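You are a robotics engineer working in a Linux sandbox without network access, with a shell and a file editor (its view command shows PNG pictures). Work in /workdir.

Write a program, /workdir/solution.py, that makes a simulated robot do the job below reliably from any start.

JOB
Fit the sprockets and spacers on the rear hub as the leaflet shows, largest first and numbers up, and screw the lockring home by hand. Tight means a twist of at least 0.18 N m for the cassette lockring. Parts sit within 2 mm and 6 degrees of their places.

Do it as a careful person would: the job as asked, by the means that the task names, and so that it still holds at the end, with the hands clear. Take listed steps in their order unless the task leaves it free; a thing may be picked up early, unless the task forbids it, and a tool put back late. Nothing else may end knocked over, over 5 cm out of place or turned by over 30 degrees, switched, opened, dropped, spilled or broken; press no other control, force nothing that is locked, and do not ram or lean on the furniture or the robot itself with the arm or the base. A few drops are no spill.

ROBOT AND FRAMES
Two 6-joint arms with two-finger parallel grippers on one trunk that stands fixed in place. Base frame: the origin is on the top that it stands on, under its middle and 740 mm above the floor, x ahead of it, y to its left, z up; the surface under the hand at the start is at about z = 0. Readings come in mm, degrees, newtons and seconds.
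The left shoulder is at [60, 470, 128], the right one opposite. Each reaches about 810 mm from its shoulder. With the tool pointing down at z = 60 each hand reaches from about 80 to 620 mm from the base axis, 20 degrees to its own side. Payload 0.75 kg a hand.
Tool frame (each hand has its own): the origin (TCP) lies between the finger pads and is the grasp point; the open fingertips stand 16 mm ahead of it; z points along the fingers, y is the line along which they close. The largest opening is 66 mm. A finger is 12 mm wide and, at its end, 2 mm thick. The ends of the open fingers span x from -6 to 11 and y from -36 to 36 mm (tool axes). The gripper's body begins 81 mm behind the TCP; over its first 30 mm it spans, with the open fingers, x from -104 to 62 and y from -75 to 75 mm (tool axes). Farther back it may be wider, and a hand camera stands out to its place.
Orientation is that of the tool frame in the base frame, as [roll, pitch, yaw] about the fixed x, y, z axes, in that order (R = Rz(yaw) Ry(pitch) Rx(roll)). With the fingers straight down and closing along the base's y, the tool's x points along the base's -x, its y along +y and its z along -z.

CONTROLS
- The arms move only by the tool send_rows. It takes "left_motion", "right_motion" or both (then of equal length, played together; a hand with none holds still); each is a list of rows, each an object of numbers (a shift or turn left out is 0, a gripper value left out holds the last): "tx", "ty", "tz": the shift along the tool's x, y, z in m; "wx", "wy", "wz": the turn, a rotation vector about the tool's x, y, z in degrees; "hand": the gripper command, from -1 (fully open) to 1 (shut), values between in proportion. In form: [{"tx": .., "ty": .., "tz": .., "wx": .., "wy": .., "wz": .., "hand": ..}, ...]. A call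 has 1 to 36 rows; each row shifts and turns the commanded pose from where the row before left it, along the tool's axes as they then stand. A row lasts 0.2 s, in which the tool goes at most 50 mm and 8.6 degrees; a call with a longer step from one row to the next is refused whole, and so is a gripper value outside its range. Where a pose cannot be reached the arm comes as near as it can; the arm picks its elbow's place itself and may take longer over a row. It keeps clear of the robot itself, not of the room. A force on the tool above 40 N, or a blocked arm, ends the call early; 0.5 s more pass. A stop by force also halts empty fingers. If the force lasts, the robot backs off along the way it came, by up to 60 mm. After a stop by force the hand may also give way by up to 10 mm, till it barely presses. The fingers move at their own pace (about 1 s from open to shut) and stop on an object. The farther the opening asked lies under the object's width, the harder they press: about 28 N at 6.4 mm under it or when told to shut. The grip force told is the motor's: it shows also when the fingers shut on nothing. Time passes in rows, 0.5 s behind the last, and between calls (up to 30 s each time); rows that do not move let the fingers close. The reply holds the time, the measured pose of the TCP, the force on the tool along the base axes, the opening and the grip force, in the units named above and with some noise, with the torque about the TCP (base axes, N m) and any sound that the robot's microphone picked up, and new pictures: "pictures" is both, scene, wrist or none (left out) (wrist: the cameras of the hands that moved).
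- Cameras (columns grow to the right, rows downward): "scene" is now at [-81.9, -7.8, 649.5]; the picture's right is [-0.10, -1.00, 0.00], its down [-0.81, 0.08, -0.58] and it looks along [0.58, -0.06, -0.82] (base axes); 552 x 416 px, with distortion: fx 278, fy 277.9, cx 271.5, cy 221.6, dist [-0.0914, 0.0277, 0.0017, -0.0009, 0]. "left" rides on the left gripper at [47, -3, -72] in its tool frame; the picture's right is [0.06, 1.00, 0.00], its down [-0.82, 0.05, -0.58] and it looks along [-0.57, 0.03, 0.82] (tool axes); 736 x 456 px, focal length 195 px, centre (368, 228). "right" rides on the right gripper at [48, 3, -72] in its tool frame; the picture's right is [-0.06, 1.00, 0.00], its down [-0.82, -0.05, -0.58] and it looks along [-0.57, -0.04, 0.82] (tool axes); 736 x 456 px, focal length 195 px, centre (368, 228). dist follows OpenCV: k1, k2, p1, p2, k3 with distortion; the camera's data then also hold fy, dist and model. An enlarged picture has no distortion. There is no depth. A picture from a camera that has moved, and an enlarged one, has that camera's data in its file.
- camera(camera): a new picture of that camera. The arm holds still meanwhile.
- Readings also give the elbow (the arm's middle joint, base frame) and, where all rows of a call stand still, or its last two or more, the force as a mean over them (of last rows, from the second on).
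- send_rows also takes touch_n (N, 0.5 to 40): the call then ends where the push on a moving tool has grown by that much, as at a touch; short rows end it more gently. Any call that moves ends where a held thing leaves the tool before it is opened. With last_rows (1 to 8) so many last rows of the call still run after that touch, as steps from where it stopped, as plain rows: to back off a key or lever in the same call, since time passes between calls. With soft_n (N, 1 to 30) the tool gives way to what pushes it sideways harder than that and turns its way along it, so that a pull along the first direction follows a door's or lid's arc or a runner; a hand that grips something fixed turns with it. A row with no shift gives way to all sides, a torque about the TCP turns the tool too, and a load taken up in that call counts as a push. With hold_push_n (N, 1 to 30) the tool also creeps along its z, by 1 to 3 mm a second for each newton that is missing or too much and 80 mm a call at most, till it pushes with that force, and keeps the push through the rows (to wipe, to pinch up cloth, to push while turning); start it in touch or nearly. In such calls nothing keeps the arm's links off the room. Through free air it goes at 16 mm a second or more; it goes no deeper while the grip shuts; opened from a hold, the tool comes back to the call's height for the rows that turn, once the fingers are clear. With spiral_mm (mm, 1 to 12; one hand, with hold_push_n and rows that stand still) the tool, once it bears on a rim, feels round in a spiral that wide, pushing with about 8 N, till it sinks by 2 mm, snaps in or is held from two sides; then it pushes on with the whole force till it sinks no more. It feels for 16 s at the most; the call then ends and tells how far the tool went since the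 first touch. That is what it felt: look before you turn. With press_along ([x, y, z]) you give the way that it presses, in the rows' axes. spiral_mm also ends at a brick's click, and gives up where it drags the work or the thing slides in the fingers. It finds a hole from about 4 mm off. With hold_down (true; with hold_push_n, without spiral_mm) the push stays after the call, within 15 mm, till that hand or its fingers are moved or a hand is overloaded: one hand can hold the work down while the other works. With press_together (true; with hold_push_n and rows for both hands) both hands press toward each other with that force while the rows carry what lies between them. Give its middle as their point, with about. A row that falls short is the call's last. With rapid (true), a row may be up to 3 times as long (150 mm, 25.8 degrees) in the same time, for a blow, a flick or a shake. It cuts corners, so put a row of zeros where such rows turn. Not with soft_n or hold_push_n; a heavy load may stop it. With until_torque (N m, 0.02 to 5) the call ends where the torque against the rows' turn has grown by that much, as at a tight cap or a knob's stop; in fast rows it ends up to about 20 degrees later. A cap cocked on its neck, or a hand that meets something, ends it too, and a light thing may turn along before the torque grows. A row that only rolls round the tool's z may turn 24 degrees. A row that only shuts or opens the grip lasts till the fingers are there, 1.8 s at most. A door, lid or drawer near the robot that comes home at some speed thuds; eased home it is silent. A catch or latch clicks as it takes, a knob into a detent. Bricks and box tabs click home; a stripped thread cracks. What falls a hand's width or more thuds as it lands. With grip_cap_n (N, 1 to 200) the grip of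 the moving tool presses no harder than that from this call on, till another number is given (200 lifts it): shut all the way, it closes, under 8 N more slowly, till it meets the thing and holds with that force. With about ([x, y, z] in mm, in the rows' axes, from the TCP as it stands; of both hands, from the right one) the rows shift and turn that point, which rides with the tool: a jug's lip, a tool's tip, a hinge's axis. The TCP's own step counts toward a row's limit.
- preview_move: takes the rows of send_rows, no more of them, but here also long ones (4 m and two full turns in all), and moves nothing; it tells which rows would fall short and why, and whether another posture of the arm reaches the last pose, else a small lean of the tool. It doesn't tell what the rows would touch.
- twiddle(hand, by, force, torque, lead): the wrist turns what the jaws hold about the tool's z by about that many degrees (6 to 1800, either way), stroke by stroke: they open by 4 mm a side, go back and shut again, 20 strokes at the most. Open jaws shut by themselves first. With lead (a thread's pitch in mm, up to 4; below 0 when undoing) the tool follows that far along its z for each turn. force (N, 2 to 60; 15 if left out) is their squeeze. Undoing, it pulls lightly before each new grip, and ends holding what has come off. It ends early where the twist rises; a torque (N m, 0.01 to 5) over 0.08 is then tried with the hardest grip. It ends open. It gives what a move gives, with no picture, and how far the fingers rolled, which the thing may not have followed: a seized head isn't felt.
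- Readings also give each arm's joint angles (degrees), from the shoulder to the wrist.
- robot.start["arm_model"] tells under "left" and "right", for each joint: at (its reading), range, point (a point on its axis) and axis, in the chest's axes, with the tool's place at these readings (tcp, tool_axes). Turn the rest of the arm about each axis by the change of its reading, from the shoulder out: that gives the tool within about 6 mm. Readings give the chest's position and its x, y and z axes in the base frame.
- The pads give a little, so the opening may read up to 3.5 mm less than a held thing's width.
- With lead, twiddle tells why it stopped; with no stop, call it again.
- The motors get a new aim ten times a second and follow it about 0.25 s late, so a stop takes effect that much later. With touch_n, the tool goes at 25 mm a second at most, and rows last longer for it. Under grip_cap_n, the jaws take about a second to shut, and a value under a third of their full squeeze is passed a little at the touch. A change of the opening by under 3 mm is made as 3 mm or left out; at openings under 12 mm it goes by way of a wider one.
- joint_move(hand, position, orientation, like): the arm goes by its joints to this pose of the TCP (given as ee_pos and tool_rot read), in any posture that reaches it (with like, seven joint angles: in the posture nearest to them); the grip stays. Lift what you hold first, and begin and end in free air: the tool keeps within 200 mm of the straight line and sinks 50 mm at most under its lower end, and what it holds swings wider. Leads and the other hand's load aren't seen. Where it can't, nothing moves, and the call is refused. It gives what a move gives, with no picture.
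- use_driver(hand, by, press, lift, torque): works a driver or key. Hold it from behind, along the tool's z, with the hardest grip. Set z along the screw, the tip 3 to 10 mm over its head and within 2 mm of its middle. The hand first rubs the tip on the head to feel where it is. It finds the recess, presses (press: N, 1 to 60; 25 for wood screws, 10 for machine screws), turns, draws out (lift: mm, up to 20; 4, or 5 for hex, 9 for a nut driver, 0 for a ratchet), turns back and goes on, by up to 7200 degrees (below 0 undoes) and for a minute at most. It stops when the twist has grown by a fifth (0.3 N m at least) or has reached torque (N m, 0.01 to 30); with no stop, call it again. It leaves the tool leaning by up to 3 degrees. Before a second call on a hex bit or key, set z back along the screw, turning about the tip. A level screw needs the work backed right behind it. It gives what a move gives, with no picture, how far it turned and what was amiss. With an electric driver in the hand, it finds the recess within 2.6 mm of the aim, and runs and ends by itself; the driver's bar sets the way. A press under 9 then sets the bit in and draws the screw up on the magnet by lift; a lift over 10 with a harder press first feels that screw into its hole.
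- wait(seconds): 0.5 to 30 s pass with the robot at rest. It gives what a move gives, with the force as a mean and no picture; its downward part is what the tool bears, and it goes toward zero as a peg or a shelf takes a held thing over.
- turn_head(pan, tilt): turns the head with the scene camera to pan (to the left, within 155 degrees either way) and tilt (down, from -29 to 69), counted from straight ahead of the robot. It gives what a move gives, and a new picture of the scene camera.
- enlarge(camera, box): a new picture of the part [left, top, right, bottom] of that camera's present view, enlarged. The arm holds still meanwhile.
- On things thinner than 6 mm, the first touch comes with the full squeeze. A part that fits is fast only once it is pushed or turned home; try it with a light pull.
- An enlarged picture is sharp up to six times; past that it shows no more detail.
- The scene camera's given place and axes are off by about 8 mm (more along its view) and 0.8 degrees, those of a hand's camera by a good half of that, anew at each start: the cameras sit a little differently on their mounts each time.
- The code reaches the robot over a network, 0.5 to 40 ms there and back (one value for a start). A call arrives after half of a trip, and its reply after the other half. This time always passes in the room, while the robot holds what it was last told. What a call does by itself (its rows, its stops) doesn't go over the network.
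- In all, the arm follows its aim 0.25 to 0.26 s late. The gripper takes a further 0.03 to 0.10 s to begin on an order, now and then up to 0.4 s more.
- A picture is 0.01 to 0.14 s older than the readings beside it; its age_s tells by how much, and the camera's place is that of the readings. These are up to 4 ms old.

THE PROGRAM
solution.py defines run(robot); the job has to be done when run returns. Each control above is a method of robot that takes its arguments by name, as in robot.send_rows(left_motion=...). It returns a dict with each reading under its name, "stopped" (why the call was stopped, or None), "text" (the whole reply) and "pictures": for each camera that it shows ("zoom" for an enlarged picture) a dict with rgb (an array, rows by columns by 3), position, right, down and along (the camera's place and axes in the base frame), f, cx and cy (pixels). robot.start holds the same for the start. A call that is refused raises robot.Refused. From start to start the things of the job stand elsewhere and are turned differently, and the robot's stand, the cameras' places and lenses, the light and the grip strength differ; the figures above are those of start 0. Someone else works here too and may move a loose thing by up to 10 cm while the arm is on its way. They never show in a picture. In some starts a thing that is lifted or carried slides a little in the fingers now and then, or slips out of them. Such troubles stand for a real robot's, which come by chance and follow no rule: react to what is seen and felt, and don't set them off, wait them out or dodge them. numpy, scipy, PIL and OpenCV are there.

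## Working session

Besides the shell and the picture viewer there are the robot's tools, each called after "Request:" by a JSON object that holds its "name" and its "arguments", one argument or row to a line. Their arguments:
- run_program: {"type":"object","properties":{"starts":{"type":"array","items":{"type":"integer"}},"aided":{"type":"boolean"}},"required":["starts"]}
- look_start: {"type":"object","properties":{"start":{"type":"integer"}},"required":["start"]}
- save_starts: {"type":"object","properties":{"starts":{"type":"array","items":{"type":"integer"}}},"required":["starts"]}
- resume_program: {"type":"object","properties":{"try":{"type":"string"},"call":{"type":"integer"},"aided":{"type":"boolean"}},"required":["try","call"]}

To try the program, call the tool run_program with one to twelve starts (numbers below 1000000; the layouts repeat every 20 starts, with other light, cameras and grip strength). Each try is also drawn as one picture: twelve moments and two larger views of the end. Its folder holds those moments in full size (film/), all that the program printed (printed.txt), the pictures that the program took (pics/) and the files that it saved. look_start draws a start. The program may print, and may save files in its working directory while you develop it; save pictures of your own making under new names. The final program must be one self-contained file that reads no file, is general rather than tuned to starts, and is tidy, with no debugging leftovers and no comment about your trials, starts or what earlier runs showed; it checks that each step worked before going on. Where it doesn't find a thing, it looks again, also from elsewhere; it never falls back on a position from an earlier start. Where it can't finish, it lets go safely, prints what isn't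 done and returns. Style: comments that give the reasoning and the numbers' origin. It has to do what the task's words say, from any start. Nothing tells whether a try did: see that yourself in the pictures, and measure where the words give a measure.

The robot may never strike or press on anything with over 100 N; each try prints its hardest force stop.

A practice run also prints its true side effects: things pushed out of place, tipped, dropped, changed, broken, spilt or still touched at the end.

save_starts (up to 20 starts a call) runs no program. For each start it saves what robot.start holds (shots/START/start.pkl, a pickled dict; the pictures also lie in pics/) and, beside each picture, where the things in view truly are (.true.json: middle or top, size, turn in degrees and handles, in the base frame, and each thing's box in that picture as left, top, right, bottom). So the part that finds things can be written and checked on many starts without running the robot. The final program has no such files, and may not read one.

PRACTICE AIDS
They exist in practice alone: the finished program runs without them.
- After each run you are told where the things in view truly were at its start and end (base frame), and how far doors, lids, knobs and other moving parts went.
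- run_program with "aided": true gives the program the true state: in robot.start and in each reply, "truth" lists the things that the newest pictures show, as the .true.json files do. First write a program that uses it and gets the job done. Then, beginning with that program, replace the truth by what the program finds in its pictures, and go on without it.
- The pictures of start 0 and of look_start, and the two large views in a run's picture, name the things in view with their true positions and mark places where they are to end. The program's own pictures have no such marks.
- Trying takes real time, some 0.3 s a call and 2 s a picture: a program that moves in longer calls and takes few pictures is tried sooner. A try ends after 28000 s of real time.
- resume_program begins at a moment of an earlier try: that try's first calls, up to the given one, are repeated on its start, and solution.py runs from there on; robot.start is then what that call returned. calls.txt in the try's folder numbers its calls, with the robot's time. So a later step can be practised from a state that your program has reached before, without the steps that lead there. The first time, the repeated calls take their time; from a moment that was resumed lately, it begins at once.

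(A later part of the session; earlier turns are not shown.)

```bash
        """Take the part to be near one of these poses, if it shows there and is not one of its likes."""
        fit = see_anyhow(view, part, poses)
        note(view, part.shape, fit, 'anyhow', truth(part))  # dbg
        mistaken = any(np.linalg.norm((fit.pose - other.pose)[:3, 3]) < (2.5 if apart(other.pose, self.hub) < 5 else 12)
                       for other in self.others(part))
        if fit.share < 0.5 or mistaken or not -6 < fit.pose[2, 3] < HUB_TOP + 15:
            return False
        part.pose = fit.pose
        return True

    def search(self, part):
        """Look down on the board from one place after another, the nearest first."""
        relief = Relief(self.others(part))
        places = [np.array([x, y]) for x in (-100, 70) for y in (-270, -160, -50, 50, 160, 270)]
        last = np.clip(part.pose[:2, 3], (-100, -270), (70, 270))
        for place in [last] + sorted(places, key=lambda place: np.linalg.norm(place - last)):
            self.use(part.side if abs(place[1]) < 40 else "left" if place[1] > 0 else "right")
            arm = self.arm

            def overview(heading):
                # Leaning this little, the camera sees what is right below it clear of the fingers.
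                axes = hand_axes(heading, 10 * DEG, True)
                return [pose(np.r_[place, 290] - axes @ arm.mount[:3, 3], axes)]
            try:
                travel(arm, *overview(heading_for(arm, overview, azimuth(arm, place))), hand=-1.0)
            except Trouble:
                continue
            view = arm.look_at(np.r_[place, BOARD_TOP], 125)
            ROBOT.note('overview', cam=view.camera, place=place, part=part.name, truth=truth(part), others=[p.pose for p in self.parts], hidden=view.hidden > 0)  # dbg
            stacks = resting_poses(part, place, relief)
            slack = 3.2 * view.scale(np.r_[place, BOARD_TOP])
            poses, merit = np.vstack(stacks), np.concatenate([view.score(part.rough, s, slack) for s in stacks])
            for other in self.others(part):
                merit[apart(poses, other.pose) < 9] = -np.inf
            for _ in range(4):
                best = poses[merit.argmax()]
                near = apart(poses, best) < 12
                if self.accept(part, arm.look_at(best[:3, 3], part.reach + 15), poses[near]):
                    return True
                merit[near] = -np.inf
        return False

    # Taking and leaving

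    def headings(self, part, place):
        """The hand's headings for taking the part at a place and for putting it on the hub."""
        arm, grip = self.arm, part.grip

        def at_place(heading):
            return [grip.at(place, heading), aloft(grip.at(place, heading))]

        def at_hub(heading):
            hold = Hold(grip, np.eye(4), heading)
            return [hold.over(self.hub, 0, 0, -7, 0), hold.over(self.hub, 0, 0, 24, 9)]
        if part.name == "lockring":
            # With the wrist near one end of its range, so that a whole stroke lies ahead.
            return (azimuth(arm, HUB_PLACE) + 75 * DEG,) * 2
        # The arm gives most evenly when it slides the part at this angle to its own plane.
        preferred = azimuth(arm, HUB_PLACE) + arm.sign * 36 * DEG
        if part.teeth:
            turned = yaw_of(place)
            second = heading_for(arm, lambda heading: at_place(heading + turned) + at_hub(heading), preferred)
            return second + turned, second
        second = heading_for(arm, at_hub, preferred)
        # At -8 degrees the fingers pass between the ribs that carry a spacer.
        return second if apart(place, self.hub) < 15 else heading_for(arm, at_place, -8 * DEG), second

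    def take(self, part, grip, heading):
        """Come down on the part and shut the fingers."""
        arm = self.arm

        def at(ahead, above):
            return grip.at(part.pose, heading, ahead, above)
        if grip.wedged:
            settle(arm, at(7, 22), 0.7, 3)
            settle(arm, at(7, 0), 1.0, 1.2, 10)
            arm.through([at(ahead, 0) for ahead in np.linspace(6, -2.5, 8)])
        else:
            settle(arm, at(0, 11), 0.7, 3)
            settle(arm, at(0, 0), 1.0, 1.0, 10, 3)
        arm.grip(0)
        part.hold = Hold(grip, part.pose, heading)
        part.hold.ring = inverse(arm.tool()) @ part.pose

    def watch(self, part):
        """See that the part is still in the fingers, and how it lies there."""
        arm, hold = self.arm, part.hold
        if abs(arm.opening - hold.grip.width) > min(4.0, 0.6 * hold.grip.width):
            raise Trouble("the fingers are not holding the %s" % part.name)
        guess = arm.tool() @ hold.ring
        view = arm.look_at(guess[:3, 3], part.reach + 8)
        fit = see_in_hand(view, part, guess, arm.tool() @ pose(hold.grip.pad))
        note(view, part.shape, fit, 'held', 'moved', twist_between(guess, fit.pose) / spread(1, 1), arm.opening)  # dbg
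        if fit.share > 0.45:
            spin = 0.0 if part.teeth else yaw_of(inverse(fit.pose) @ guess)
            hold.ring = inverse(arm.tool()) @ fit.pose @ flat_pose(0, 0, 0, spin)
        return view

    def pick(self, part, heading, fussy):
        """Take the part in its proper grip and lift it.  A doubtful grip is given up before lifting."""
        arm, grip = self.arm, part.grip
        self.take(part, grip, heading)
        self.watch(part)
        slip = inverse(part.hold.meant) @ part.hold.ring
        log('   grip: depth %.1f tilt %.1f' % (slip[2, 3], tilt_of(slip) / DEG), arm.opening)  # dbg
        # A wedged part squirts out where the fingers have shut more than 0.7 mm farther.
        if grip.wedged and arm.opening < grip.width - 0.7:
            raise Trouble("the %s is not wedged deep enough" % part.name)
        if fussy and not (-1.8 < slip[2, 3] < grip.deepest and tilt_of(slip) < 5 * DEG):
            raise Trouble("the %s sits badly in the fingers" % part.name)
        arm.move(raised(arm.tool(), 25), 10)

    def let_go(self, part):
        arm, hold = self.arm, part.hold
        part.pose, part.hold = arm.tool() @ hold.ring, None
        arm.relax()
        arm.grip(min(hold.grip.width + 8, 66))
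        if hold.grip.wedged:
            arm.move(pose(turn(UP * (yaw_of(part.pose) + hold.bearing)) @ [8, 0, 0]) @ arm.tool(), 10)
        arm.move(raised(arm.tool(), 25), 10)

    def rest_for(self, part, hold, relief):
        """A pose on top of its peg (for the lockring, on the mat) that the hand can bring the part to, or None."""
        place = np.r_[part.home[:2, 3], PEG_TOP if part.home[2, 3] == RIB_TOP else BOARD_TOP]
        for heading in (-8,) if part.teeth else sorted(range(-188, 172, 30), key=abs):
            post = part.post(place, heading * DEG - hold.bearing)
            tool = hold.over(post, 0, 0, 0, 0)
            goals = (tool, aloft(hold.over(post, 0, 0, 0, 8)))
            if relief.clearance(tool, hold.grip.width + 8) > 0 and min(self.arm.room(self.arm.posture(goal)) for goal in goals) > 3 * DEG:
                return post
        return None

    def put_back(self, part):
        """Set the held part down in its own place."""
        arm, hold = self.arm, part.hold
        relief = Relief(self.others(part))
        post = self.rest_for(part, hold, relief)
        if post is None:
            # It has swung too far in the fingers to be levelled; set it down as it hangs.
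            hold.ring = hold.meant
            post = self.rest_for(part, hold, relief)
        if post is None:
            raise Trouble("the %s cannot be brought back" % part.name)
        if post[2, 3] == PEG_TOP:
            corners = [(-2.8, 0, 14, 8), (-2.8, 0, -3, 8), (1.8, 0, -3.5, 8), (1, 0, -4, 2)]
        else:
            corners = [(0, 0, 14, 0), (0, 0, -1.5, 0)]
        travel(arm, hold.over(post, *corners[0]))
        self.watch(part)
        arm.through([hold.over(post, *row) for row in steps(corners, [8, 8, 4])])
        log('  put back', fmt(hold.against(post, arm.tool())))  # dbg
        self.let_go(part)

    def stray_grip(self, part, relief):
        """The grip and heading that clear the surroundings best and let the part be brought home."""
        def merit(choice):
            grip, heading = choice
            tool = grip.at(part.pose, heading)
            clear = min(relief.clearance(grip.at(part.pose, heading, 0, above), grip.open) for above in (0, 10, 25))
            return min(clear, 1.0) - tilt_of(tool @ pose(axes=np.diag([1, -1, -1])))
        choices = [(grip, heading * DEG) for grip in part.stray_grips() for heading in range(0, 360, 15)]
        for grip, heading in sorted(choices, key=merit, reverse=True):
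            if merit((grip, heading)) < -3:
                break
            goals = [grip.at(part.pose, heading), aloft(grip.at(part.pose, heading, 0, 30))]
            if (min(self.arm.room(self.arm.posture(goal)) for goal in goals) > 5 * DEG
                    and self.rest_for(part, Hold(grip, part.pose, heading), relief) is not None):
                log('  stray grip', fmt(grip.tool), 'heading %.0f merit %.1f' % (heading / DEG, merit((grip, heading))))  # dbg
                return grip, heading
        raise Failure("the %s lies where the hand cannot take it" % part.name)

    def fetch(self, part):
        """Bring a part that has strayed back to its place, where it can be taken in the proper grip."""
        self.use(part.side)
        arm, relief = self.arm, Relief(self.others(part))
        for _ in range(3):
            grip, heading = self.stray_grip(part, relief)
            travel(arm, grip.at(part.pose, heading, 0, 30), hand=hand_for(grip.open))
            before = part.pose
            poses = scattered(before, spread(3, (10, 10, 0)), 4000) @ before
            if not self.accept(part, arm.look_at(before[:3, 3], part.reach + 12), poses):
                raise Trouble("the %s is not where it seemed to be" % part.name)
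            change = inverse(before) @ part.pose
            if np.linalg.norm(change[:3, 3]) < 4 and tilt_of(change) < 6 * DEG:
                break
        self.take(part, grip, heading)
        log('  taken', arm.opening, arm.force, fmt(inverse(grip.at(part.pose, heading)) @ arm.tool()))  # dbg
        arm.move(grip.at(part.pose, heading, 0, 25), 10)
        self.watch(part)
        self.put_back(part)

    def free(self, part):
        """After a step has broken off, get the hand empty without letting the part fall, and rise."""
        if part.hold:
            try:
                self.watch(part)
                lying = self.arm.tool() @ part.hold.ring
                if lying[2, 3] > max(part.pose[2, 3] + 6, Relief([]).under(lying[:3, 3]) + 3):
                    self.put_back(part)
            except Trouble as trouble:
                log('  free:', trouble)  # dbg
        if part.hold:
            self.let_go(part)
        rise(self.arm)

    # Putting parts on the hub

    def thread(self, part, heading):
        """Work the held part over the top of the hub.

        The bore has but tenths of a millimetre of play, less than the arm can aim for.  So the
        part comes down tilted and short of the axis, is slid until the low side of its bore
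        nests against the hub, and is then levelled and stirred home.
        """
        arm, hold = self.arm, part.hold
        tilt, push = TILT if part.thickness > 10 else (7, 1.8)

        def post():
            return part.post(self.hub[:3, 3], heading - hold.bearing)

        def where():
            return hold.against(post(), arm.tool())

        def press(corners, counts):
            arm.through([hold.over(post(), ahead, across + side, *rest) for ahead, across, *rest in steps(corners, counts)])
            log('  press ', fmt(where()), arm.force @ (post() @ hold.way)[:3, :3], '%.1f' % side)  # dbg
        rise(arm)
        self.watch(part)
        travel(arm, hold.over(post(), -2.8, 0, 24, tilt))
        for _ in range(5):
            log('  attempt ')  # dbg
            arm.move(hold.over(post(), -2.8, 0, 9, tilt), 10)
            self.hub = see_hub(self.watch(part), self.hub)
            side = 0.0  # makes up for what friction keeps the hand off to one side
            press([(-2.8, 0, 9, tilt), (-2.8, 0, -5, tilt)], [7])
            side -= np.clip(where()[1, 3], -1.5, 1.5)
            press([(-2.8, 0, -5, tilt), (push, 0, -6, tilt)], [8])
            for _ in range(2):
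                if abs(where()[1, 3]) > 0.7:
                    side -= np.clip(1.3 * where()[1, 3], -2, 2)
                    press([(push, 0, -6, tilt), (0, 0, -6, tilt), (push, 0, -6, tilt)], [3, 3])
            press([(push, 0, -6, tilt), (push, 1, -6, tilt * 2 / 3), (push, -1, -6, tilt / 3), (push / 2, 0, -6, 0)], [3, 3, 3])
            for _ in range(2):
                side /= 2
                press([(push / 2, 0, -6, 0), (-1, 0, -6.5, 0), (0, 1, -7, 0), (0, -1, -7, 0), (0, 0, -7, 0)], [3, 2, 2, 2])
                self.watch(part)
                if where()[2, 3] < -1.7:
                    log('  on', fmt(where()))  # dbg
                    return
                if where()[2, 3] > -0.5 and tilt_of(where()) < 2.5 * DEG:
                    break  # it lies flat on the rim
            if tilt_of(where()) > 3.5 * DEG and np.linalg.norm(where()[:2, 3]) < 1.5:
                log('  cocked', fmt(where()))  # dbg
                return  # it is cocked on the hub; pulling would strip it from the fingers, pressing frees it
            self.lift_off(part)
        raise Trouble("the %s does not go on" % part.name)

    def lift_off(self, part):
        """Lift the held part off the hub's top, rocking it if it has caught there."""
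        arm, hold = self.arm, part.hold
        for rock in (0, 2, 3):
            start = arm.tool() @ hold.ring
            arm.through([raised(start, 12 * t) @ pose(axes=turn(np.r_[polar(rock * DEG, 12 * t), 0])) @ inverse(hold.ring)
                         for t in np.linspace(0.1, 1, 10)])
            if (arm.tool() @ hold.ring)[2, 3] > HUB_TOP + 3:
                return
            self.watch(part)
        raise Trouble("the %s sticks on the hub" % part.name)

    def press_home(self, part):
        """Press down a part that hangs on the hub, with a fingertip on either side and one on its high side."""
        self.use(part.side)
        arm = self.arm
        opening = np.clip(2 * part.radius - 12, 36.5, 62)
        grip = Grip((-4, 0, part.thickness), opening, 10)
        level = flat_pose(*self.hub[:2, 3], part.pose[2, 3])
        heading = azimuth(arm, HUB_PLACE)
        if tilt_of(part.pose) > 2 * DEG:
            heading += wrapped(np.arctan2(part.pose[1, 2], part.pose[0, 2]) + np.pi / 2 - heading, np.pi)
        heading = heading_for(arm, lambda heading: [grip.at(level, heading, 0, above) for above in (-8, 40)], heading)
        travel(arm, grip.at(level, heading, 0, 20), hand=hand_for(opening))
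        settle(arm, grip.at(level, heading, 0, 10), 0.7, 3, 10)
        corners = [(0, 0, 10, 0), (0, 0, -5, 0), (1.5, 0, -7, 5), (0, 1.5, -7, 0), (-1.5, 0, -8, -5), (0, -1.5, -8, 0), (0, 0, -8, 0)]
        arm.through([grip.at(flat_pose(x, y, z) @ level, heading + twist * DEG)
                     for x, y, z, twist in steps(corners, [10, 3, 3, 3, 3, 2])])
        log('  pressed home', tips_of(arm.tool()), arm.force)  # dbg
        arm.move(raised(arm.tool(), 30), 10)

    def fit(self, part):
        """Get a sprocket or spacer onto its seat, from wherever it is."""
        pressed = False
        for attempt in range(14):
            log('== ' if attempt == 0 else '-- ', part.name, truth(part))  # dbg
            try:
                self.find(part)
                on_hub, height = apart(part.pose, self.hub) < 3, part.pose[2, 3]
                if on_hub and height < part.seat + 2 and tilt_of(part.pose) < 4 * DEG:
                    part.pose = flat_pose(*self.hub[:2, 3], part.seat)
                    return
                if on_hub and (not pressed or height < HUB_TOP - 6):
                    pressed = True
                    self.press_home(part)
                elif self.handy(part):
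                    pressed = False
                    self.use(part.side)
                    first, second = self.headings(part, part.pose)
                    travel(self.arm, part.grip.at(part.pose, first, 0, 28), hand=hand_for(part.grip.open))
                    self.pick(part, first, attempt < 3)
                    self.thread(part, second)
                    self.let_go(part)
                else:
                    self.fetch(part)
            except Trouble as trouble:
                log('TROUBLE', trouble)  # dbg
                self.free(part)
        raise Failure("the %s does not get onto its seat" % part.name)

    def handy(self, part):
        """Whether the part lies so that its proper grip can take it."""
        return min(apart(part.pose, self.hub), apart(part.pose, part.home)) < 7 and tilt_of(part.pose) < 12 * DEG

    # The lockring

    def start_ring(self, ring):
        """Set the held lockring on the hub and stir it, pressing, until it is centred in the thread."""
        arm, hold = self.arm, ring.hold
        post = flat_pose(*self.hub[:3, 3], self.headings(ring, self.hub)[1] - hold.bearing)
        travel(arm, hold.over(post, 0, 0, 5.5, 0))
        self.watch(ring)
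        # The wrist turns it about its own axis, so it has to sit square in the fingers.
        if tilt_of(inverse(hold.meant) @ hold.ring) > 5 * DEG:
            raise Trouble("the lockring has slid askew in the fingers")
        settle(arm, hold.over(post, 0, 0, 4, 0), 0.5, 1.5, 10)
        corners = [(0, 0, 4), (0, 0, -4), (1.5, 0, -5), (0, 1.5, -5), (-1.5, 0, -5), (0, -1.5, -5), (0, 0, -5)]
        arm.through([hold.over(post, *row, 0) for row in steps(corners, [14, 2, 2, 2, 2, 2])])
        log('  down ', fmt(hold.against(post, arm.tool())), arm.force)  # dbg

    def stroke(self, ring):
        """Turn the held lockring clockwise as far as the wrist goes, let go and turn back.  True once it is tight."""
        arm, twist = self.arm, 0.0
        start = arm.q[5]
        arm.roll(-160, 5, until_torque=0.15)
        log('  turned ', '%.0f' % ((arm.q[5] - start) / DEG), arm.force, arm.reply['left_moment'], arm.opening)  # dbg
        # The twist as read includes the wrist's own friction, up to 0.1 N m; 0.4 is safely over 0.18.
        while arm.q[5] > start - 155 * DEG and twist < 0.4 and self.strained < 45:
            if arm.roll(-4, 1, rest=3):
                raise Trouble("the hand was stopped while tightening")
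            twist = arm.reply["left_moment"][2]
            self.strained += 4 * (twist > 0.27)
            log('  tight ', '%.0f' % ((arm.q[5] - start) / DEG), arm.reply['left_moment'], arm.opening)  # dbg
        ring.pose, ring.hold = flat_pose(*(arm.tool() @ ring.hold.ring)[:3, 3]), None
        arm.relax()
        arm.grip(50)
        arm.move(raised(arm.tool(), 6), 10)
        arm.roll((start - arm.aim[5]) / DEG, 20)
        return twist >= 0.4 or self.strained >= 45

    def lock(self, ring):
        """Screw the lockring home.  A stroke of 160 degrees takes it 0.47 mm down; it has some 5 mm to go."""
        self.strained, tight, in_view = 0, False, False
        for attempt in range(40):
            log('== ' if attempt == 0 else '-- ', ring.name, truth(ring))  # dbg
            try:
                if not (in_view and self.see_ring(ring)):
                    self.find(ring)
                in_view = False
                caught = apart(ring.pose, self.hub) < 3 and ring.pose[2, 3] < HUB_TOP - 1.2
                if tight:
                    if caught and ring.pose[2, 3] < ring.seat + 2:
                        return
                    raise Failure("the lockring has gone tight before it is home")
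                if not self.handy(ring):
                    self.fetch(ring)
                    continue
                self.use(ring.side)
                heading = self.headings(ring, ring.pose)[0]
                if caught:
                    ring.pose = flat_pose(*ring.pose[:3, 3])
                    travel(self.arm, ring.grip.at(ring.pose, heading, 0, 6), hand=hand_for(50))
                    settle(self.arm, ring.grip.at(ring.pose, heading), 0.7, 1.5, 10, 3)
                    self.arm.grip(0)
                    ring.hold = Hold(ring.grip, ring.pose, heading)
                    log('  grip ', tips_of(self.arm.tool()), self.arm.opening)  # dbg
                    if abs(self.arm.opening - ring.grip.width) > 2:
                        raise Trouble("the fingers have missed the lockring")
                else:
                    travel(self.arm, ring.grip.at(ring.pose, heading, 0, 28), hand=hand_for(ring.grip.open))
                    self.pick(ring, heading, attempt < 3)
                    self.start_ring(ring)
                tight, in_view = self.stroke(ring), True
            except Trouble as trouble:
                log('TROUBLE', trouble)  # dbg
                self.free(ring)
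        raise Failure("the lockring does not get tight")

    def see_ring(self, ring):
        """See the lockring from where a stroke has left the hand."""
        view = self.arm.look_at(self.hub[:3, 3], 35)
        fit = see_on_hub(view, ring, self.hub)
        note(view, ring.shape, fit, 'ring')  # dbg
        if fit.share > 0.45:
            ring.pose = fit.pose
        return fit.share > 0.45


TILT = (7, 2.5)


def whole(robot):
    job = Job(robot)
    *stack, ring = job.parts
    try:
        job.survey(robot.start["pictures"]["scene"])
        for part in stack:
            job.fit(part)
        job.lock(ring)
    finally:
        if job.arm:
            park(job.arm)
E
python3 - <<'P'
s=open('/workdir/src/f_parts.py').read()
s=s.replace('''        x, z = pad or (-1.7 if camera_ahead else 8.3, TIP)
        self.tool = pose(hold, hand_axes(0, lean * DEG, camera_ahead)) @ pose((-x, 0, -z))
''','''        x, z = pad or (-1.7 if camera_ahead else 8.3, TIP)
        self.pad = np.array([x, 0, z])
        self.tool = pose(hold, hand_axes(0, lean * DEG, camera_ahead)) @ pose(-self.pad)
''')
open('/workdir/src/f_parts.py','w').write(s)
s=open('/workdir/src/d_models.py').read()
s=s.replace('''def find_board(picture, distortion):
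    """The board's pose in the base frame, to about 15 mm, from the head's camera; or None."""
    cell = 4.0
''','''def find_board(picture):
    """How well the head's camera shows a blue board, and its pose in the base frame, to about 15 mm."""
    cell, distortion = 4.0, picture["dist"]
''')
open('/workdir/src/d_models.py','w').write(s)
P
cat > dev/log.py <<'E'

import pickle, time, traceback, base64
np.set_printoptions(precision=2, suppress=True, linewidth=170)
class Logged:
    def __init__(s, robot):
        s.r = robot; s.start = robot.start; s.Refused = robot.Refused; s.log = []; s.truth = {}; s.spacers = []; s.hook = None; s.add('start', {}, robot.start); s.notes = []
    def add(s, name, k, r):
        r = dict(r)
        T = r.get('truth') or []
        for t in T: s.truth[t['name']] = t
        if any('spacer' in t['name'] for t in T): s.spacers = [t for t in T if 'spacer' in t['name']]
        if r.get('pictures'): r['pictures'] = {c: dict(p, rgb=cv2.imencode('.png', np.ascontiguousarray(p['rgb']))[1]) for c, p in r['pictures'].items()}
        s.log.append((name, k, r))
    def __getattr__(s, name):
        def f(**k):
            if s.hook: k = s.hook(name, k)
            r = getattr(s.r, name)(**k); s.add(name, k, r); return r
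        return f
    def note(s, kind, **k): s.notes.append((len(s.log) - 1, kind, k))
    def save(s): pickle.dump((s.log, s.notes), open('log.pkl', 'wb'))
def truth(part):
    T = ROBOT.truth
    if 'cassette work board' not in T: return ''
    key = {'17': 'seventeen', '15': 'fifteen', '13': 'thirteen', 'co': 'collared', 'lo': 'lockring', 'sp': 'cluster'}.get(part.name[:2])
    b = np.array(T['cassette work board']['centre']) * [1, 1, 0]
    ts = [t for n, t in T.items() if key in n] if key else ROBOT.spacers
    return 'TRUE ' + ' '.join('(%d %d %d y%d t%d)' % (*(t['centre'] - b), t['yaw'] + 90, t['tilt']) for t in ts)
def fmt(T): return '[%.2f %.2f %.2f | %.1f %.1f %.1f]' % (*T[:3, 3], *(turn_vector(T @ flat_pose(0, 0, 0, -yaw_of(T)))[:2] / DEG if 0 else turn_vector((T @ flat_pose(0, 0, 0, -yaw_of(T)))[:3, :3])[:2] / DEG), yaw_of(T) / DEG)
LINES = []
def log(*a): LINES.append('%3d ' % (len(ROBOT.log) - 1) + ' '.join(map(str, a)))
def note(view, shape, fit, tag, *more):
    ROBOT.note('fit', cam=view.camera, shape=[(e.points, e.along, e.wall) for e in shape], pose=fit.pose, tag=tag, share=fit.share); log(' %-8s' % tag, fmt(fit.pose), 'sh %.2f' % fit.share, *more)
def run(robot):
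    global ROBOT
    ROBOT = r = Logged(robot)
    try: experiment(r); log('DONE')
    except (Trouble, Failure) as e: log('FAILED', e)
    except Exception: log(traceback.format_exc()[-900:])
    finally: r.save(); open('lines.txt', 'w').write('\n'.join(LINES) + '\n'); print(LINES[-1])
E
cp dev/rl.py dev/rl_old.py; sed -i 's#/workdir/src/#/workdir/src_033/#' dev/rl_old.py
cat > dev/show.py <<'E'
exec(open('/workdir/dev/rl.py').read())
L,N,rb=load(sys.argv[1])
zs=[i for i,(nm,k,r) in enumerate(L) if 'zoom' in (r.get('pictures') or {})]
a=sys.argv[2]
sel=eval('zs[%s]'%a) if ':' in a else [int(x) for x in a.split(',')]
w=int(sys.argv[3]) if len(sys.argv)>3 else 500
ims=[]
for i in sel:
    for p in L[i][2]['pictures'].values():
        img=(255*(p['rgb']/255.)**.7).astype(np.uint8).copy()
        for j,t,k in N:
            if j==i and t=='fit': overlay(View(p,k['cam']),[Edges(P,A,None,W) for P,A,W in k['shape']],k['pose'],img,(255,0,255) if k['tag']=='hub' else (0,255,0))
        cv2.putText(img,str(i),(5,30),0,1,(255,0,0),2);ims.append(img)
sheet(ims,cols=min(len(ims),max(1,1500//w)),w=w)
E
cat > dev/none.py <<'E'
def experiment(robot): whole(robot)
E
cat > /tmp/q.py <<'E'
exec(open('/workdir/dev/rl.py').read())
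# offline: seated test, true and false, on the old logs
P=cassette()
for run in ('033_start20','033_start21','033_start27'):
    L,N,rb=load(run)
    F=[(j,k) for j,t,k in N if t=='fit' and k['tag']=='SEATED']
    H={j:k['poses'][0][1] for j,t,k in N if t=='fit' and k['tag']=='hub'}
    out=[]
    for n,(j,k) in enumerate(F):
        v=View(L[j][2]['pictures']['zoom'],k['cam']); hub=flat_pose(*H[j][:2,3],HUB_TOP)
        a=see_on_hub(v,P[n],hub); b=see_on_hub(v,P[n+1],hub)
        out.append('%s %+.1f/%.2f next %+.1f/%.2f |'%(P[n].name[:2],a.pose[2,3]-P[n].seat,a.share,b.pose[2,3]-P[n+1].seat,b.share))
    print(*out)
    print(*['%.1f/%.2f(%.1f/%.2f)'%((f:=see_on_hub(View(L[j][2]['pictures']['zoom'],k['cam']),P[-1],hub)).pose[2,3],f.share,k['poses'][0][1][2,3],k['share']) for j,t,k in N if t=='fit' and k['tag']=='ring'])
E
python3 /tmp/q.py; ./build.sh none
```

```text
sp +0.7/0.70 next +8.9/0.01 | fi -0.4/0.96 next +2.6/0.06 | 17 -0.2/0.58 next +7.6/0.03 | se -0.4/0.99 next +3.8/0.07 | 15 -0.7/0.54 next +4.0/0.00 | th -0.7/0.99 next +3.7/0.05 | 13 -1.0/0.53 next +1.9/0.13 | co -1.2/0.73 next +7.2/0.16 |
151.5/0.87(151.4/0.84) 150.9/0.50(151.1/0.78) 151.7/0.84(151.7/0.85) 151.6/0.16(151.5/0.14) 149.8/0.77(149.8/0.77) 149.7/0.74(149.7/0.69) 149.4/0.55(148.3/0.61) 149.1/0.78(149.1/0.80) 148.2/0.79(147.1/0.50) 147.5/0.58(147.5/0.49) 148.2/0.51(146.8/0.50)
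sp +0.8/0.84 next +1.0/0.00 | fi +0.2/0.88 next +10.6/0.06 | 17 +0.7/0.64 next +6.0/0.00 | se +0.2/1.00 next +9.7/0.05 | 15 +0.3/0.71 next -1.0/0.00 | th +0.1/1.00 next +3.7/0.06 | 13 +0.2/0.74 next -2.4/0.11 | co +0.7/0.88 next -1.5/0.06 |
151.3/0.82(151.3/0.81) 150.7/0.82(150.8/0.83) 149.6/0.54(150.3/0.87) 149.6/0.46(149.8/0.79) 148.5/0.59(148.0/0.56) 148.1/0.38(148.6/0.70) 145.9/0.22(147.7/0.47) 147.1/0.36(147.1/0.55) 145.3/0.21(146.7/0.51)
sp +1.6/0.69 next +0.1/0.01 | fi +0.2/0.88 next +3.9/0.07 | 17 +0.6/0.59 next +8.0/0.00 | se +0.1/0.97 next +12.5/0.09 | 15 +0.4/0.70 next +8.0/0.00 | th -0.1/0.99 next -0.3/0.07 | 13 -0.0/0.70 next +1.9/0.08 | co -0.2/0.75 next -1.8/0.08 |
151.8/0.68(151.8/0.70) 151.2/0.79(151.5/0.71) 151.7/0.70(151.7/0.67) 150.2/0.73(150.2/0.71) 149.8/0.76(149.8/0.76) 149.1/0.80(149.1/0.78) 148.5/0.73(149.1/0.67) 148.2/0.76(148.2/0.77) 148.4/0.70(148.4/0.68)
```

```bash
cd /workdir && ls && cat build.sh && wc -l src/*.py dev/*.py && cat src/a_geom.py src/b_vision.py
```

```text
__pycache__
build.sh
dev
pics
runs
shots
solution.py
src
src_028
src_033
start0
#!/bin/bash
# build.sh xN [run state-name]
cd /workdir; cat src/[a-z]_*.py dev/log.py dev/$1.py > solution.py
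if [ -n "$2" ]; then python3 - $2 $3 <<'P'
import sys,pickle,glob,base64
d=glob.glob('/workdir/runs/%s*'%sys.argv[1])[0]
L,N=pickle.load(open(d+'/log.pkl','rb'))
i,t,k=[n for n in N if n[1]=='state' and n[2]['name']==sys.argv[2]][-1]
open('/workdir/solution.py','a').write('\nSTATE = %r\n'%base64.b64encode(pickle.dumps(k)))
print(d,'resume at call',i+len(open(d+'/calls.txt').readlines())-(len(L)-1), 'clock', L[i][2].get('clock'))
P
fi
python3 -m py_compile solution.py
    81 src/a_geom.py
   206 src/b_vision.py
   272 src/c_arm.py
    94 src/d_models.py
   117 src/e_cal.py
   162 src/f_parts.py
   111 src/g_see.py
   514 src/h_job.py
   113 dev/ba.py
    48 dev/base.py
    49 dev/base2.py
    15 dev/bias.py
    67 dev/board0.py
    55 dev/common.py
    53 dev/dims.py
    22 dev/e1.py
    34 dev/e2.py
    46 dev/e3.py
    50 dev/e4.py
    28 dev/e5.py
    54 dev/finger.py
    39 dev/finger2.py
    39 dev/fitarm.py
    15 dev/hubprof.py
    12 dev/inhand.py
    36 dev/kin.py
    39 dev/log.py
    11 dev/mont.py
     1 dev/none.py
    10 dev/res.py
    26 dev/rl.py
    26 dev/rl_old.py
    14 dev/show.py
     9 dev/stat.py
    37 dev/stations.py
    10 dev/t1.py
    16 dev/t17.py
    16 dev/t2.py
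    13 dev/t3.py
    11 dev/t4.py
    56 dev/vis.py
    20 dev/x1.py
    87 dev/x10.py
    88 dev/x11.py
    10 dev/x12.py
     5 dev/x13.py
    67 dev/x14.py
    48 dev/x15.py
    40 dev/x16.py
    27 dev/x2.py
     9 dev/x3.py
    33 dev/x4.py
    21 dev/x5.py
    23 dev/x6.py
    79 dev/x7.py
    78 dev/x8.py
    88 dev/x9.py
  3350 total
import cv2
import numpy as np
from scipy.optimize import least_squares
from scipy.spatial.transform import Rotation

DEG = np.pi / 180
UP = np.array([0.0, 0.0, 1.0])


# ---------------------------------------------------------------------------
# Poses: 4 x 4 matrices in mm.  A twist is a shift and a rotation vector (rad).
# ---------------------------------------------------------------------------

def turn(vector):
    return cv2.Rodrigues(np.asarray(vector, float))[0]


def turn_vector(matrix):
    return Rotation.from_matrix(matrix).as_rotvec()


def pose(place=(0, 0, 0), axes=None):
    T = np.eye(4)
    T[:3, 3] = place
    if axes is not None:
        T[:3, :3] = axes
    return T


def flat_pose(x, y, z, yaw=0.0):
    return pose((x, y, z), turn(UP * yaw))


def inverse(T):
    return pose(-T[:3, :3].T @ T[:3, 3], T[:3, :3].T)


def apply(T, points):
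    return np.asarray(points) @ T[:3, :3].T + T[:3, 3]


def nudged(T, twist):
    """T moved by a twist in its own axes."""
    return T @ pose(twist[:3], turn(twist[3:]))


def twist_between(A, B):
    """The twist that nudges A into B."""
    D = inverse(A) @ B
    return np.r_[D[:3, 3], turn_vector(D[:3, :3])]


def raised(T, height):
    return pose(UP * height) @ T


def nearest_rotation(columns):
    U, _, V = np.linalg.svd(np.array(columns, float).T)
    return U @ V


def yaw_of(T):
    return np.arctan2(T[1, 0] - T[0, 1], T[0, 0] + T[1, 1])


def tilt_of(T):
    return np.arccos(np.clip(T[2, 2], -1, 1))


def wrapped(angle, period=2 * np.pi):
    return (angle + period / 2) % period - period / 2


def spread(mm, degrees):
    """Six standard deviations of a twist."""
    return np.r_[np.broadcast_to(mm, 3), np.broadcast_to(degrees, 3) * DEG]


def polar(radius, angle):
    return np.stack([radius * np.cos(angle), radius * np.sin(angle)], -1)


# ---------------------------------------------------------------------------
# Pictures and edge fitting
# ---------------------------------------------------------------------------

def blueness(rgb):
    return 4 * (rgb[..., 2] - rgb[..., 0]) / (rgb.sum(-1) + 40)


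def woodiness(rgb):
    return (rgb[..., 0] - rgb[..., 2] + 0.3 * rgb[..., 1]) / 130


def redness(rgb):
    return 3 * (rgb[..., 0] - rgb[..., 1]) / (rgb.sum(-1) + 40)


def greyness(rgb):
    return -4 * np.ptp(rgb, axis=-1) / (rgb.sum(-1) + 40)


def goldness(rgb):
    return 1.5 * (rgb[..., 0] + rgb[..., 1] - 2 * rgb[..., 2]) / (rgb.sum(-1) + 40)


class Edges:
    """Points on a thing's edges, in its own frame.

    `along` is the edge's direction, with the thing on its left as seen from the
    camera.  `tint` is a colour measure that is higher on the thing than beside
    it, or None where that depends on the background.  `wall` is how far the
    side goes down from the edge: where the side shows, its foot is the outline.
    """

    def __init__(self, points, along, tint=None, wall=0.0):
        self.points = np.array(points, float)
        self.along = along / np.linalg.norm(along, axis=1, keepdims=True)
        self.tint, self.wall = tint, wall

    def outline(self, eye):
        """The points that make the outline for a camera at `eye`."""
        if not self.wall:
            return self.points
        shows = np.sum(np.cross(self.along, UP) * (eye - self.points), 1) > 0
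        return self.points - np.outer(shows, UP * self.wall)


def circle(radius, z, count, centre=(0, 0), hole=False, **looks):
    angle = np.arange(count) * 2 * np.pi / count
    along = np.c_[-np.sin(angle), np.cos(angle), 0 * angle]
    return Edges(np.c_[polar(radius, angle) + centre, z + 0 * angle], -along if hole else along, **looks)


def polygon(corners, z, step, margin, **looks):
    """The sides of a counter-clockwise polygon, short of its corners by `margin`."""
    corners = np.c_[corners, np.full(len(corners), z)]
    points, along = [], []
    for a, b in zip(corners, np.roll(corners, -1, 0)):
        length = np.linalg.norm(b - a)
        for t in np.linspace(margin, length - margin, max(2, round(length / step))):
            points.append(a + (b - a) * t / length)
            along.append(b - a)
    return Edges(points, np.array(along), **looks)


def rectangle(x, y):
    return np.array([(-x, -y), (x, -y), (x, y), (-x, y)])


def merged(edges):
    return Edges(np.vstack([e.points for e in edges]), np.vstack([e.along for e in edges]),
                 edges[0].tint, edges[0].wall)


class View:
    """A picture, with the pose of its camera in the frame of the board."""

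    def __init__(self, picture, camera):
        self.rgb = np.asarray(picture["rgb"], np.float32)
        self.camera, self.focal = camera, picture["f"]
        self.centre = np.array([picture["cx"], picture["cy"]]) - 0.5
        self.size = np.array(self.rgb.shape[1::-1])
        self.hidden = np.zeros(self.rgb.shape[:2], np.float32)
        self.blurred = {}

    def pixels(self, in_camera):
        return self.centre + self.focal * in_camera[..., :2] / np.maximum(in_camera[..., 2:], 1.0)

    def project(self, points):
        return self.pixels(apply(inverse(self.camera), points))

    def scale(self, point):
        """Pixels per mm at a point."""
        return self.focal / max(apply(inverse(self.camera), point)[2], 20.0)

    @staticmethod
    def sample(image, pixels):
        flat = pixels.reshape(-1, 2).astype(np.float32)
        rows = np.vstack([flat, np.zeros((-len(flat) % 4096, 2), np.float32)]).reshape(-1, 4096, 2)
        values = cv2.remap(image, rows, None, cv2.INTER_LINEAR, borderMode=cv2.BORDER_REPLICATE)
        return values.reshape(-1, *image.shape[2:])[:len(flat)].reshape(pixels.shape[:-1] + image.shape[2:])

    def colour(self, pixels, blur=0.8):
        if blur not in self.blurred:
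            self.blurred[blur] = cv2.GaussianBlur(self.rgb, (0, 0), blur)
        return self.sample(self.blurred[blur], pixels)

    def shows(self, pixels, margin=2.0):
        inside = np.all((pixels > margin) & (pixels < self.size - 1 - margin), -1)
        return inside & (self.sample(self.hidden, pixels) < 0.01)

    def hide(self, corners):
        """Leave out what lies behind the convex body with these corners."""
        hull = cv2.convexHull(np.clip(self.project(corners), -9000, 9000).astype(np.int32))
        cv2.fillConvexPoly(self.hidden, hull, 1.0)

    def trace(self, points, along, poses):
        """Pixels and outward normals of edge points, for one pose or a stack of them."""
        T = inverse(self.camera) @ poses
        axes = np.swapaxes(T[..., :3, :3], -1, -2)
        in_camera = points @ axes + T[..., None, :3, 3]
        pixels = self.pixels(in_camera)
        way = self.pixels(in_camera + 0.01 * along @ axes) - pixels
        normals = way[..., ::-1] * [-1, 1] / (np.linalg.norm(way, axis=-1, keepdims=True) + 1e-12)
        return pixels, normals, self.shows(pixels) & (in_camera[..., 2] > 15)

    def match(self, edges, T, reach):
        """For each edge point, the likeliest colour step within `reach` pixels across it."""
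        points = edges.outline(apply(inverse(T), self.camera[:3, 3]))
        pixels, normals, visible = self.trace(points, edges.along, T)
        points, pixels, normals = points[visible], pixels[visible], normals[visible]
        if not len(points):
            return points, pixels, normals, 0
        across = np.arange(-np.ceil(reach) - 1, np.ceil(reach) + 1.1, 0.5)
        line = pixels[:, None] + across[:, None] * normals[:, None]
        colours = self.colour(line)
        step = np.linalg.norm(colours[:, 2:] - colours[:, :-2], axis=2)
        before, here, after = step[:, :-2], step[:, 1:-1], step[:, 2:]
        peak = (here >= before) & (here >= after) & (here > 4) & self.shows(line[:, 2:-2])
        merit = np.sqrt(here)
        if edges.tint:
            tint = edges.tint(colours)
            merit = np.sqrt(np.clip(tint[:, :-4] - tint[:, 4:], 0, None))
            peak &= merit > 0.2
        merit = peak * merit * np.exp(-0.5 * (across[2:-2] / reach) ** 2)
        best = np.arange(len(points)), merit.argmax(1)
        curve = np.minimum(before[best] - 2 * here[best] + after[best], -1e-6)
        shift = across[best[1] + 2] + 0.25 * (before[best] - after[best]) / curve
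        found = peak[best]
        return points[found], (pixels + shift[:, None] * normals)[found], normals[found], len(points)

    def score(self, shape, poses, slack):
        """How well each of many poses puts the shape on colour steps, give or take `slack` pixels."""
        total = 0.0
        for edges in shape:
            points = edges.outline(apply(inverse(poses[len(poses) // 2]), self.camera[:3, 3]))
            pixels, normals, visible = self.trace(points, edges.along, poses)
            blur = round(max(1.0, slack / 2))
            inner, outer = (self.colour(pixels + side * slack * normals, blur) for side in (-1, 1))
            if edges.tint:
                step = edges.tint(inner) - edges.tint(outer)
            else:
                step = np.linalg.norm(inner - outer, axis=-1) / 150
            total = total + np.sum(visible * np.clip(step, -0.1, 0.5), -1)
        return total


class Fit:
    """The pose at which a shape's edges meet those in the pictures.

    `sights` pairs views with shapes (lists of Edges), `doubt` is the spread of
    the guess and `reaches` the narrowing search, in mm.  `share` is the part of
    the visible points that found their edge, `weight` the information matrix.
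    """

    def __init__(self, sights, guess, doubt, reaches, start=None):
        T = guess if start is None else start
        for reach in reaches:
            matches, self.visible = [], 0
            for view, shape in sights:
                span = np.clip(reach * view.scale(T[:3, 3]), 2.0, 40.0)
                for edges in shape:
                    *match, visible = view.match(edges, T, span)
                    matches.append((view, max(0.4, 0.2 * span), *match))
                    self.visible += visible
            for _ in range(4):
                self.weight, self.found = np.zeros((6, 6)), 0
                pull = twist_between(guess, T) / doubt ** 2
                for view, noise, points, pixels, normals in matches:
                    to_camera = inverse(view.camera) @ T
                    seen = apply(to_camera, points)
                    miss = np.sum((view.pixels(seen) - pixels) * normals, 1)
                    slope = np.c_[normals, -np.sum(normals * seen[:, :2], 1) / seen[:, 2]]
                    slope = (slope * view.focal / seen[:, 2:]) @ to_camera[:3, :3]
                    slope = np.c_[slope, np.cross(points, slope)]
                    # Neighbouring points err alike, so each counts as no better than a pixel.
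                    trust = 1 / (1 + (miss / noise) ** 2) ** 2 / max(1.0, noise) ** 2
                    self.weight += slope.T @ (slope * trust[:, None])
                    pull += slope.T @ (miss * trust)
                    self.found += np.sum(np.abs(miss) < 0.8)
                T = nudged(T, -np.linalg.solve(self.weight + np.diag(doubt ** -2.0), pull))
        self.pose = T
        self.share = self.found / max(self.visible, 1)
        values, vectors = np.linalg.eigh(self.weight)
        self.root = np.sqrt(np.maximum(values, 0))[:, None] * vectors.T
```

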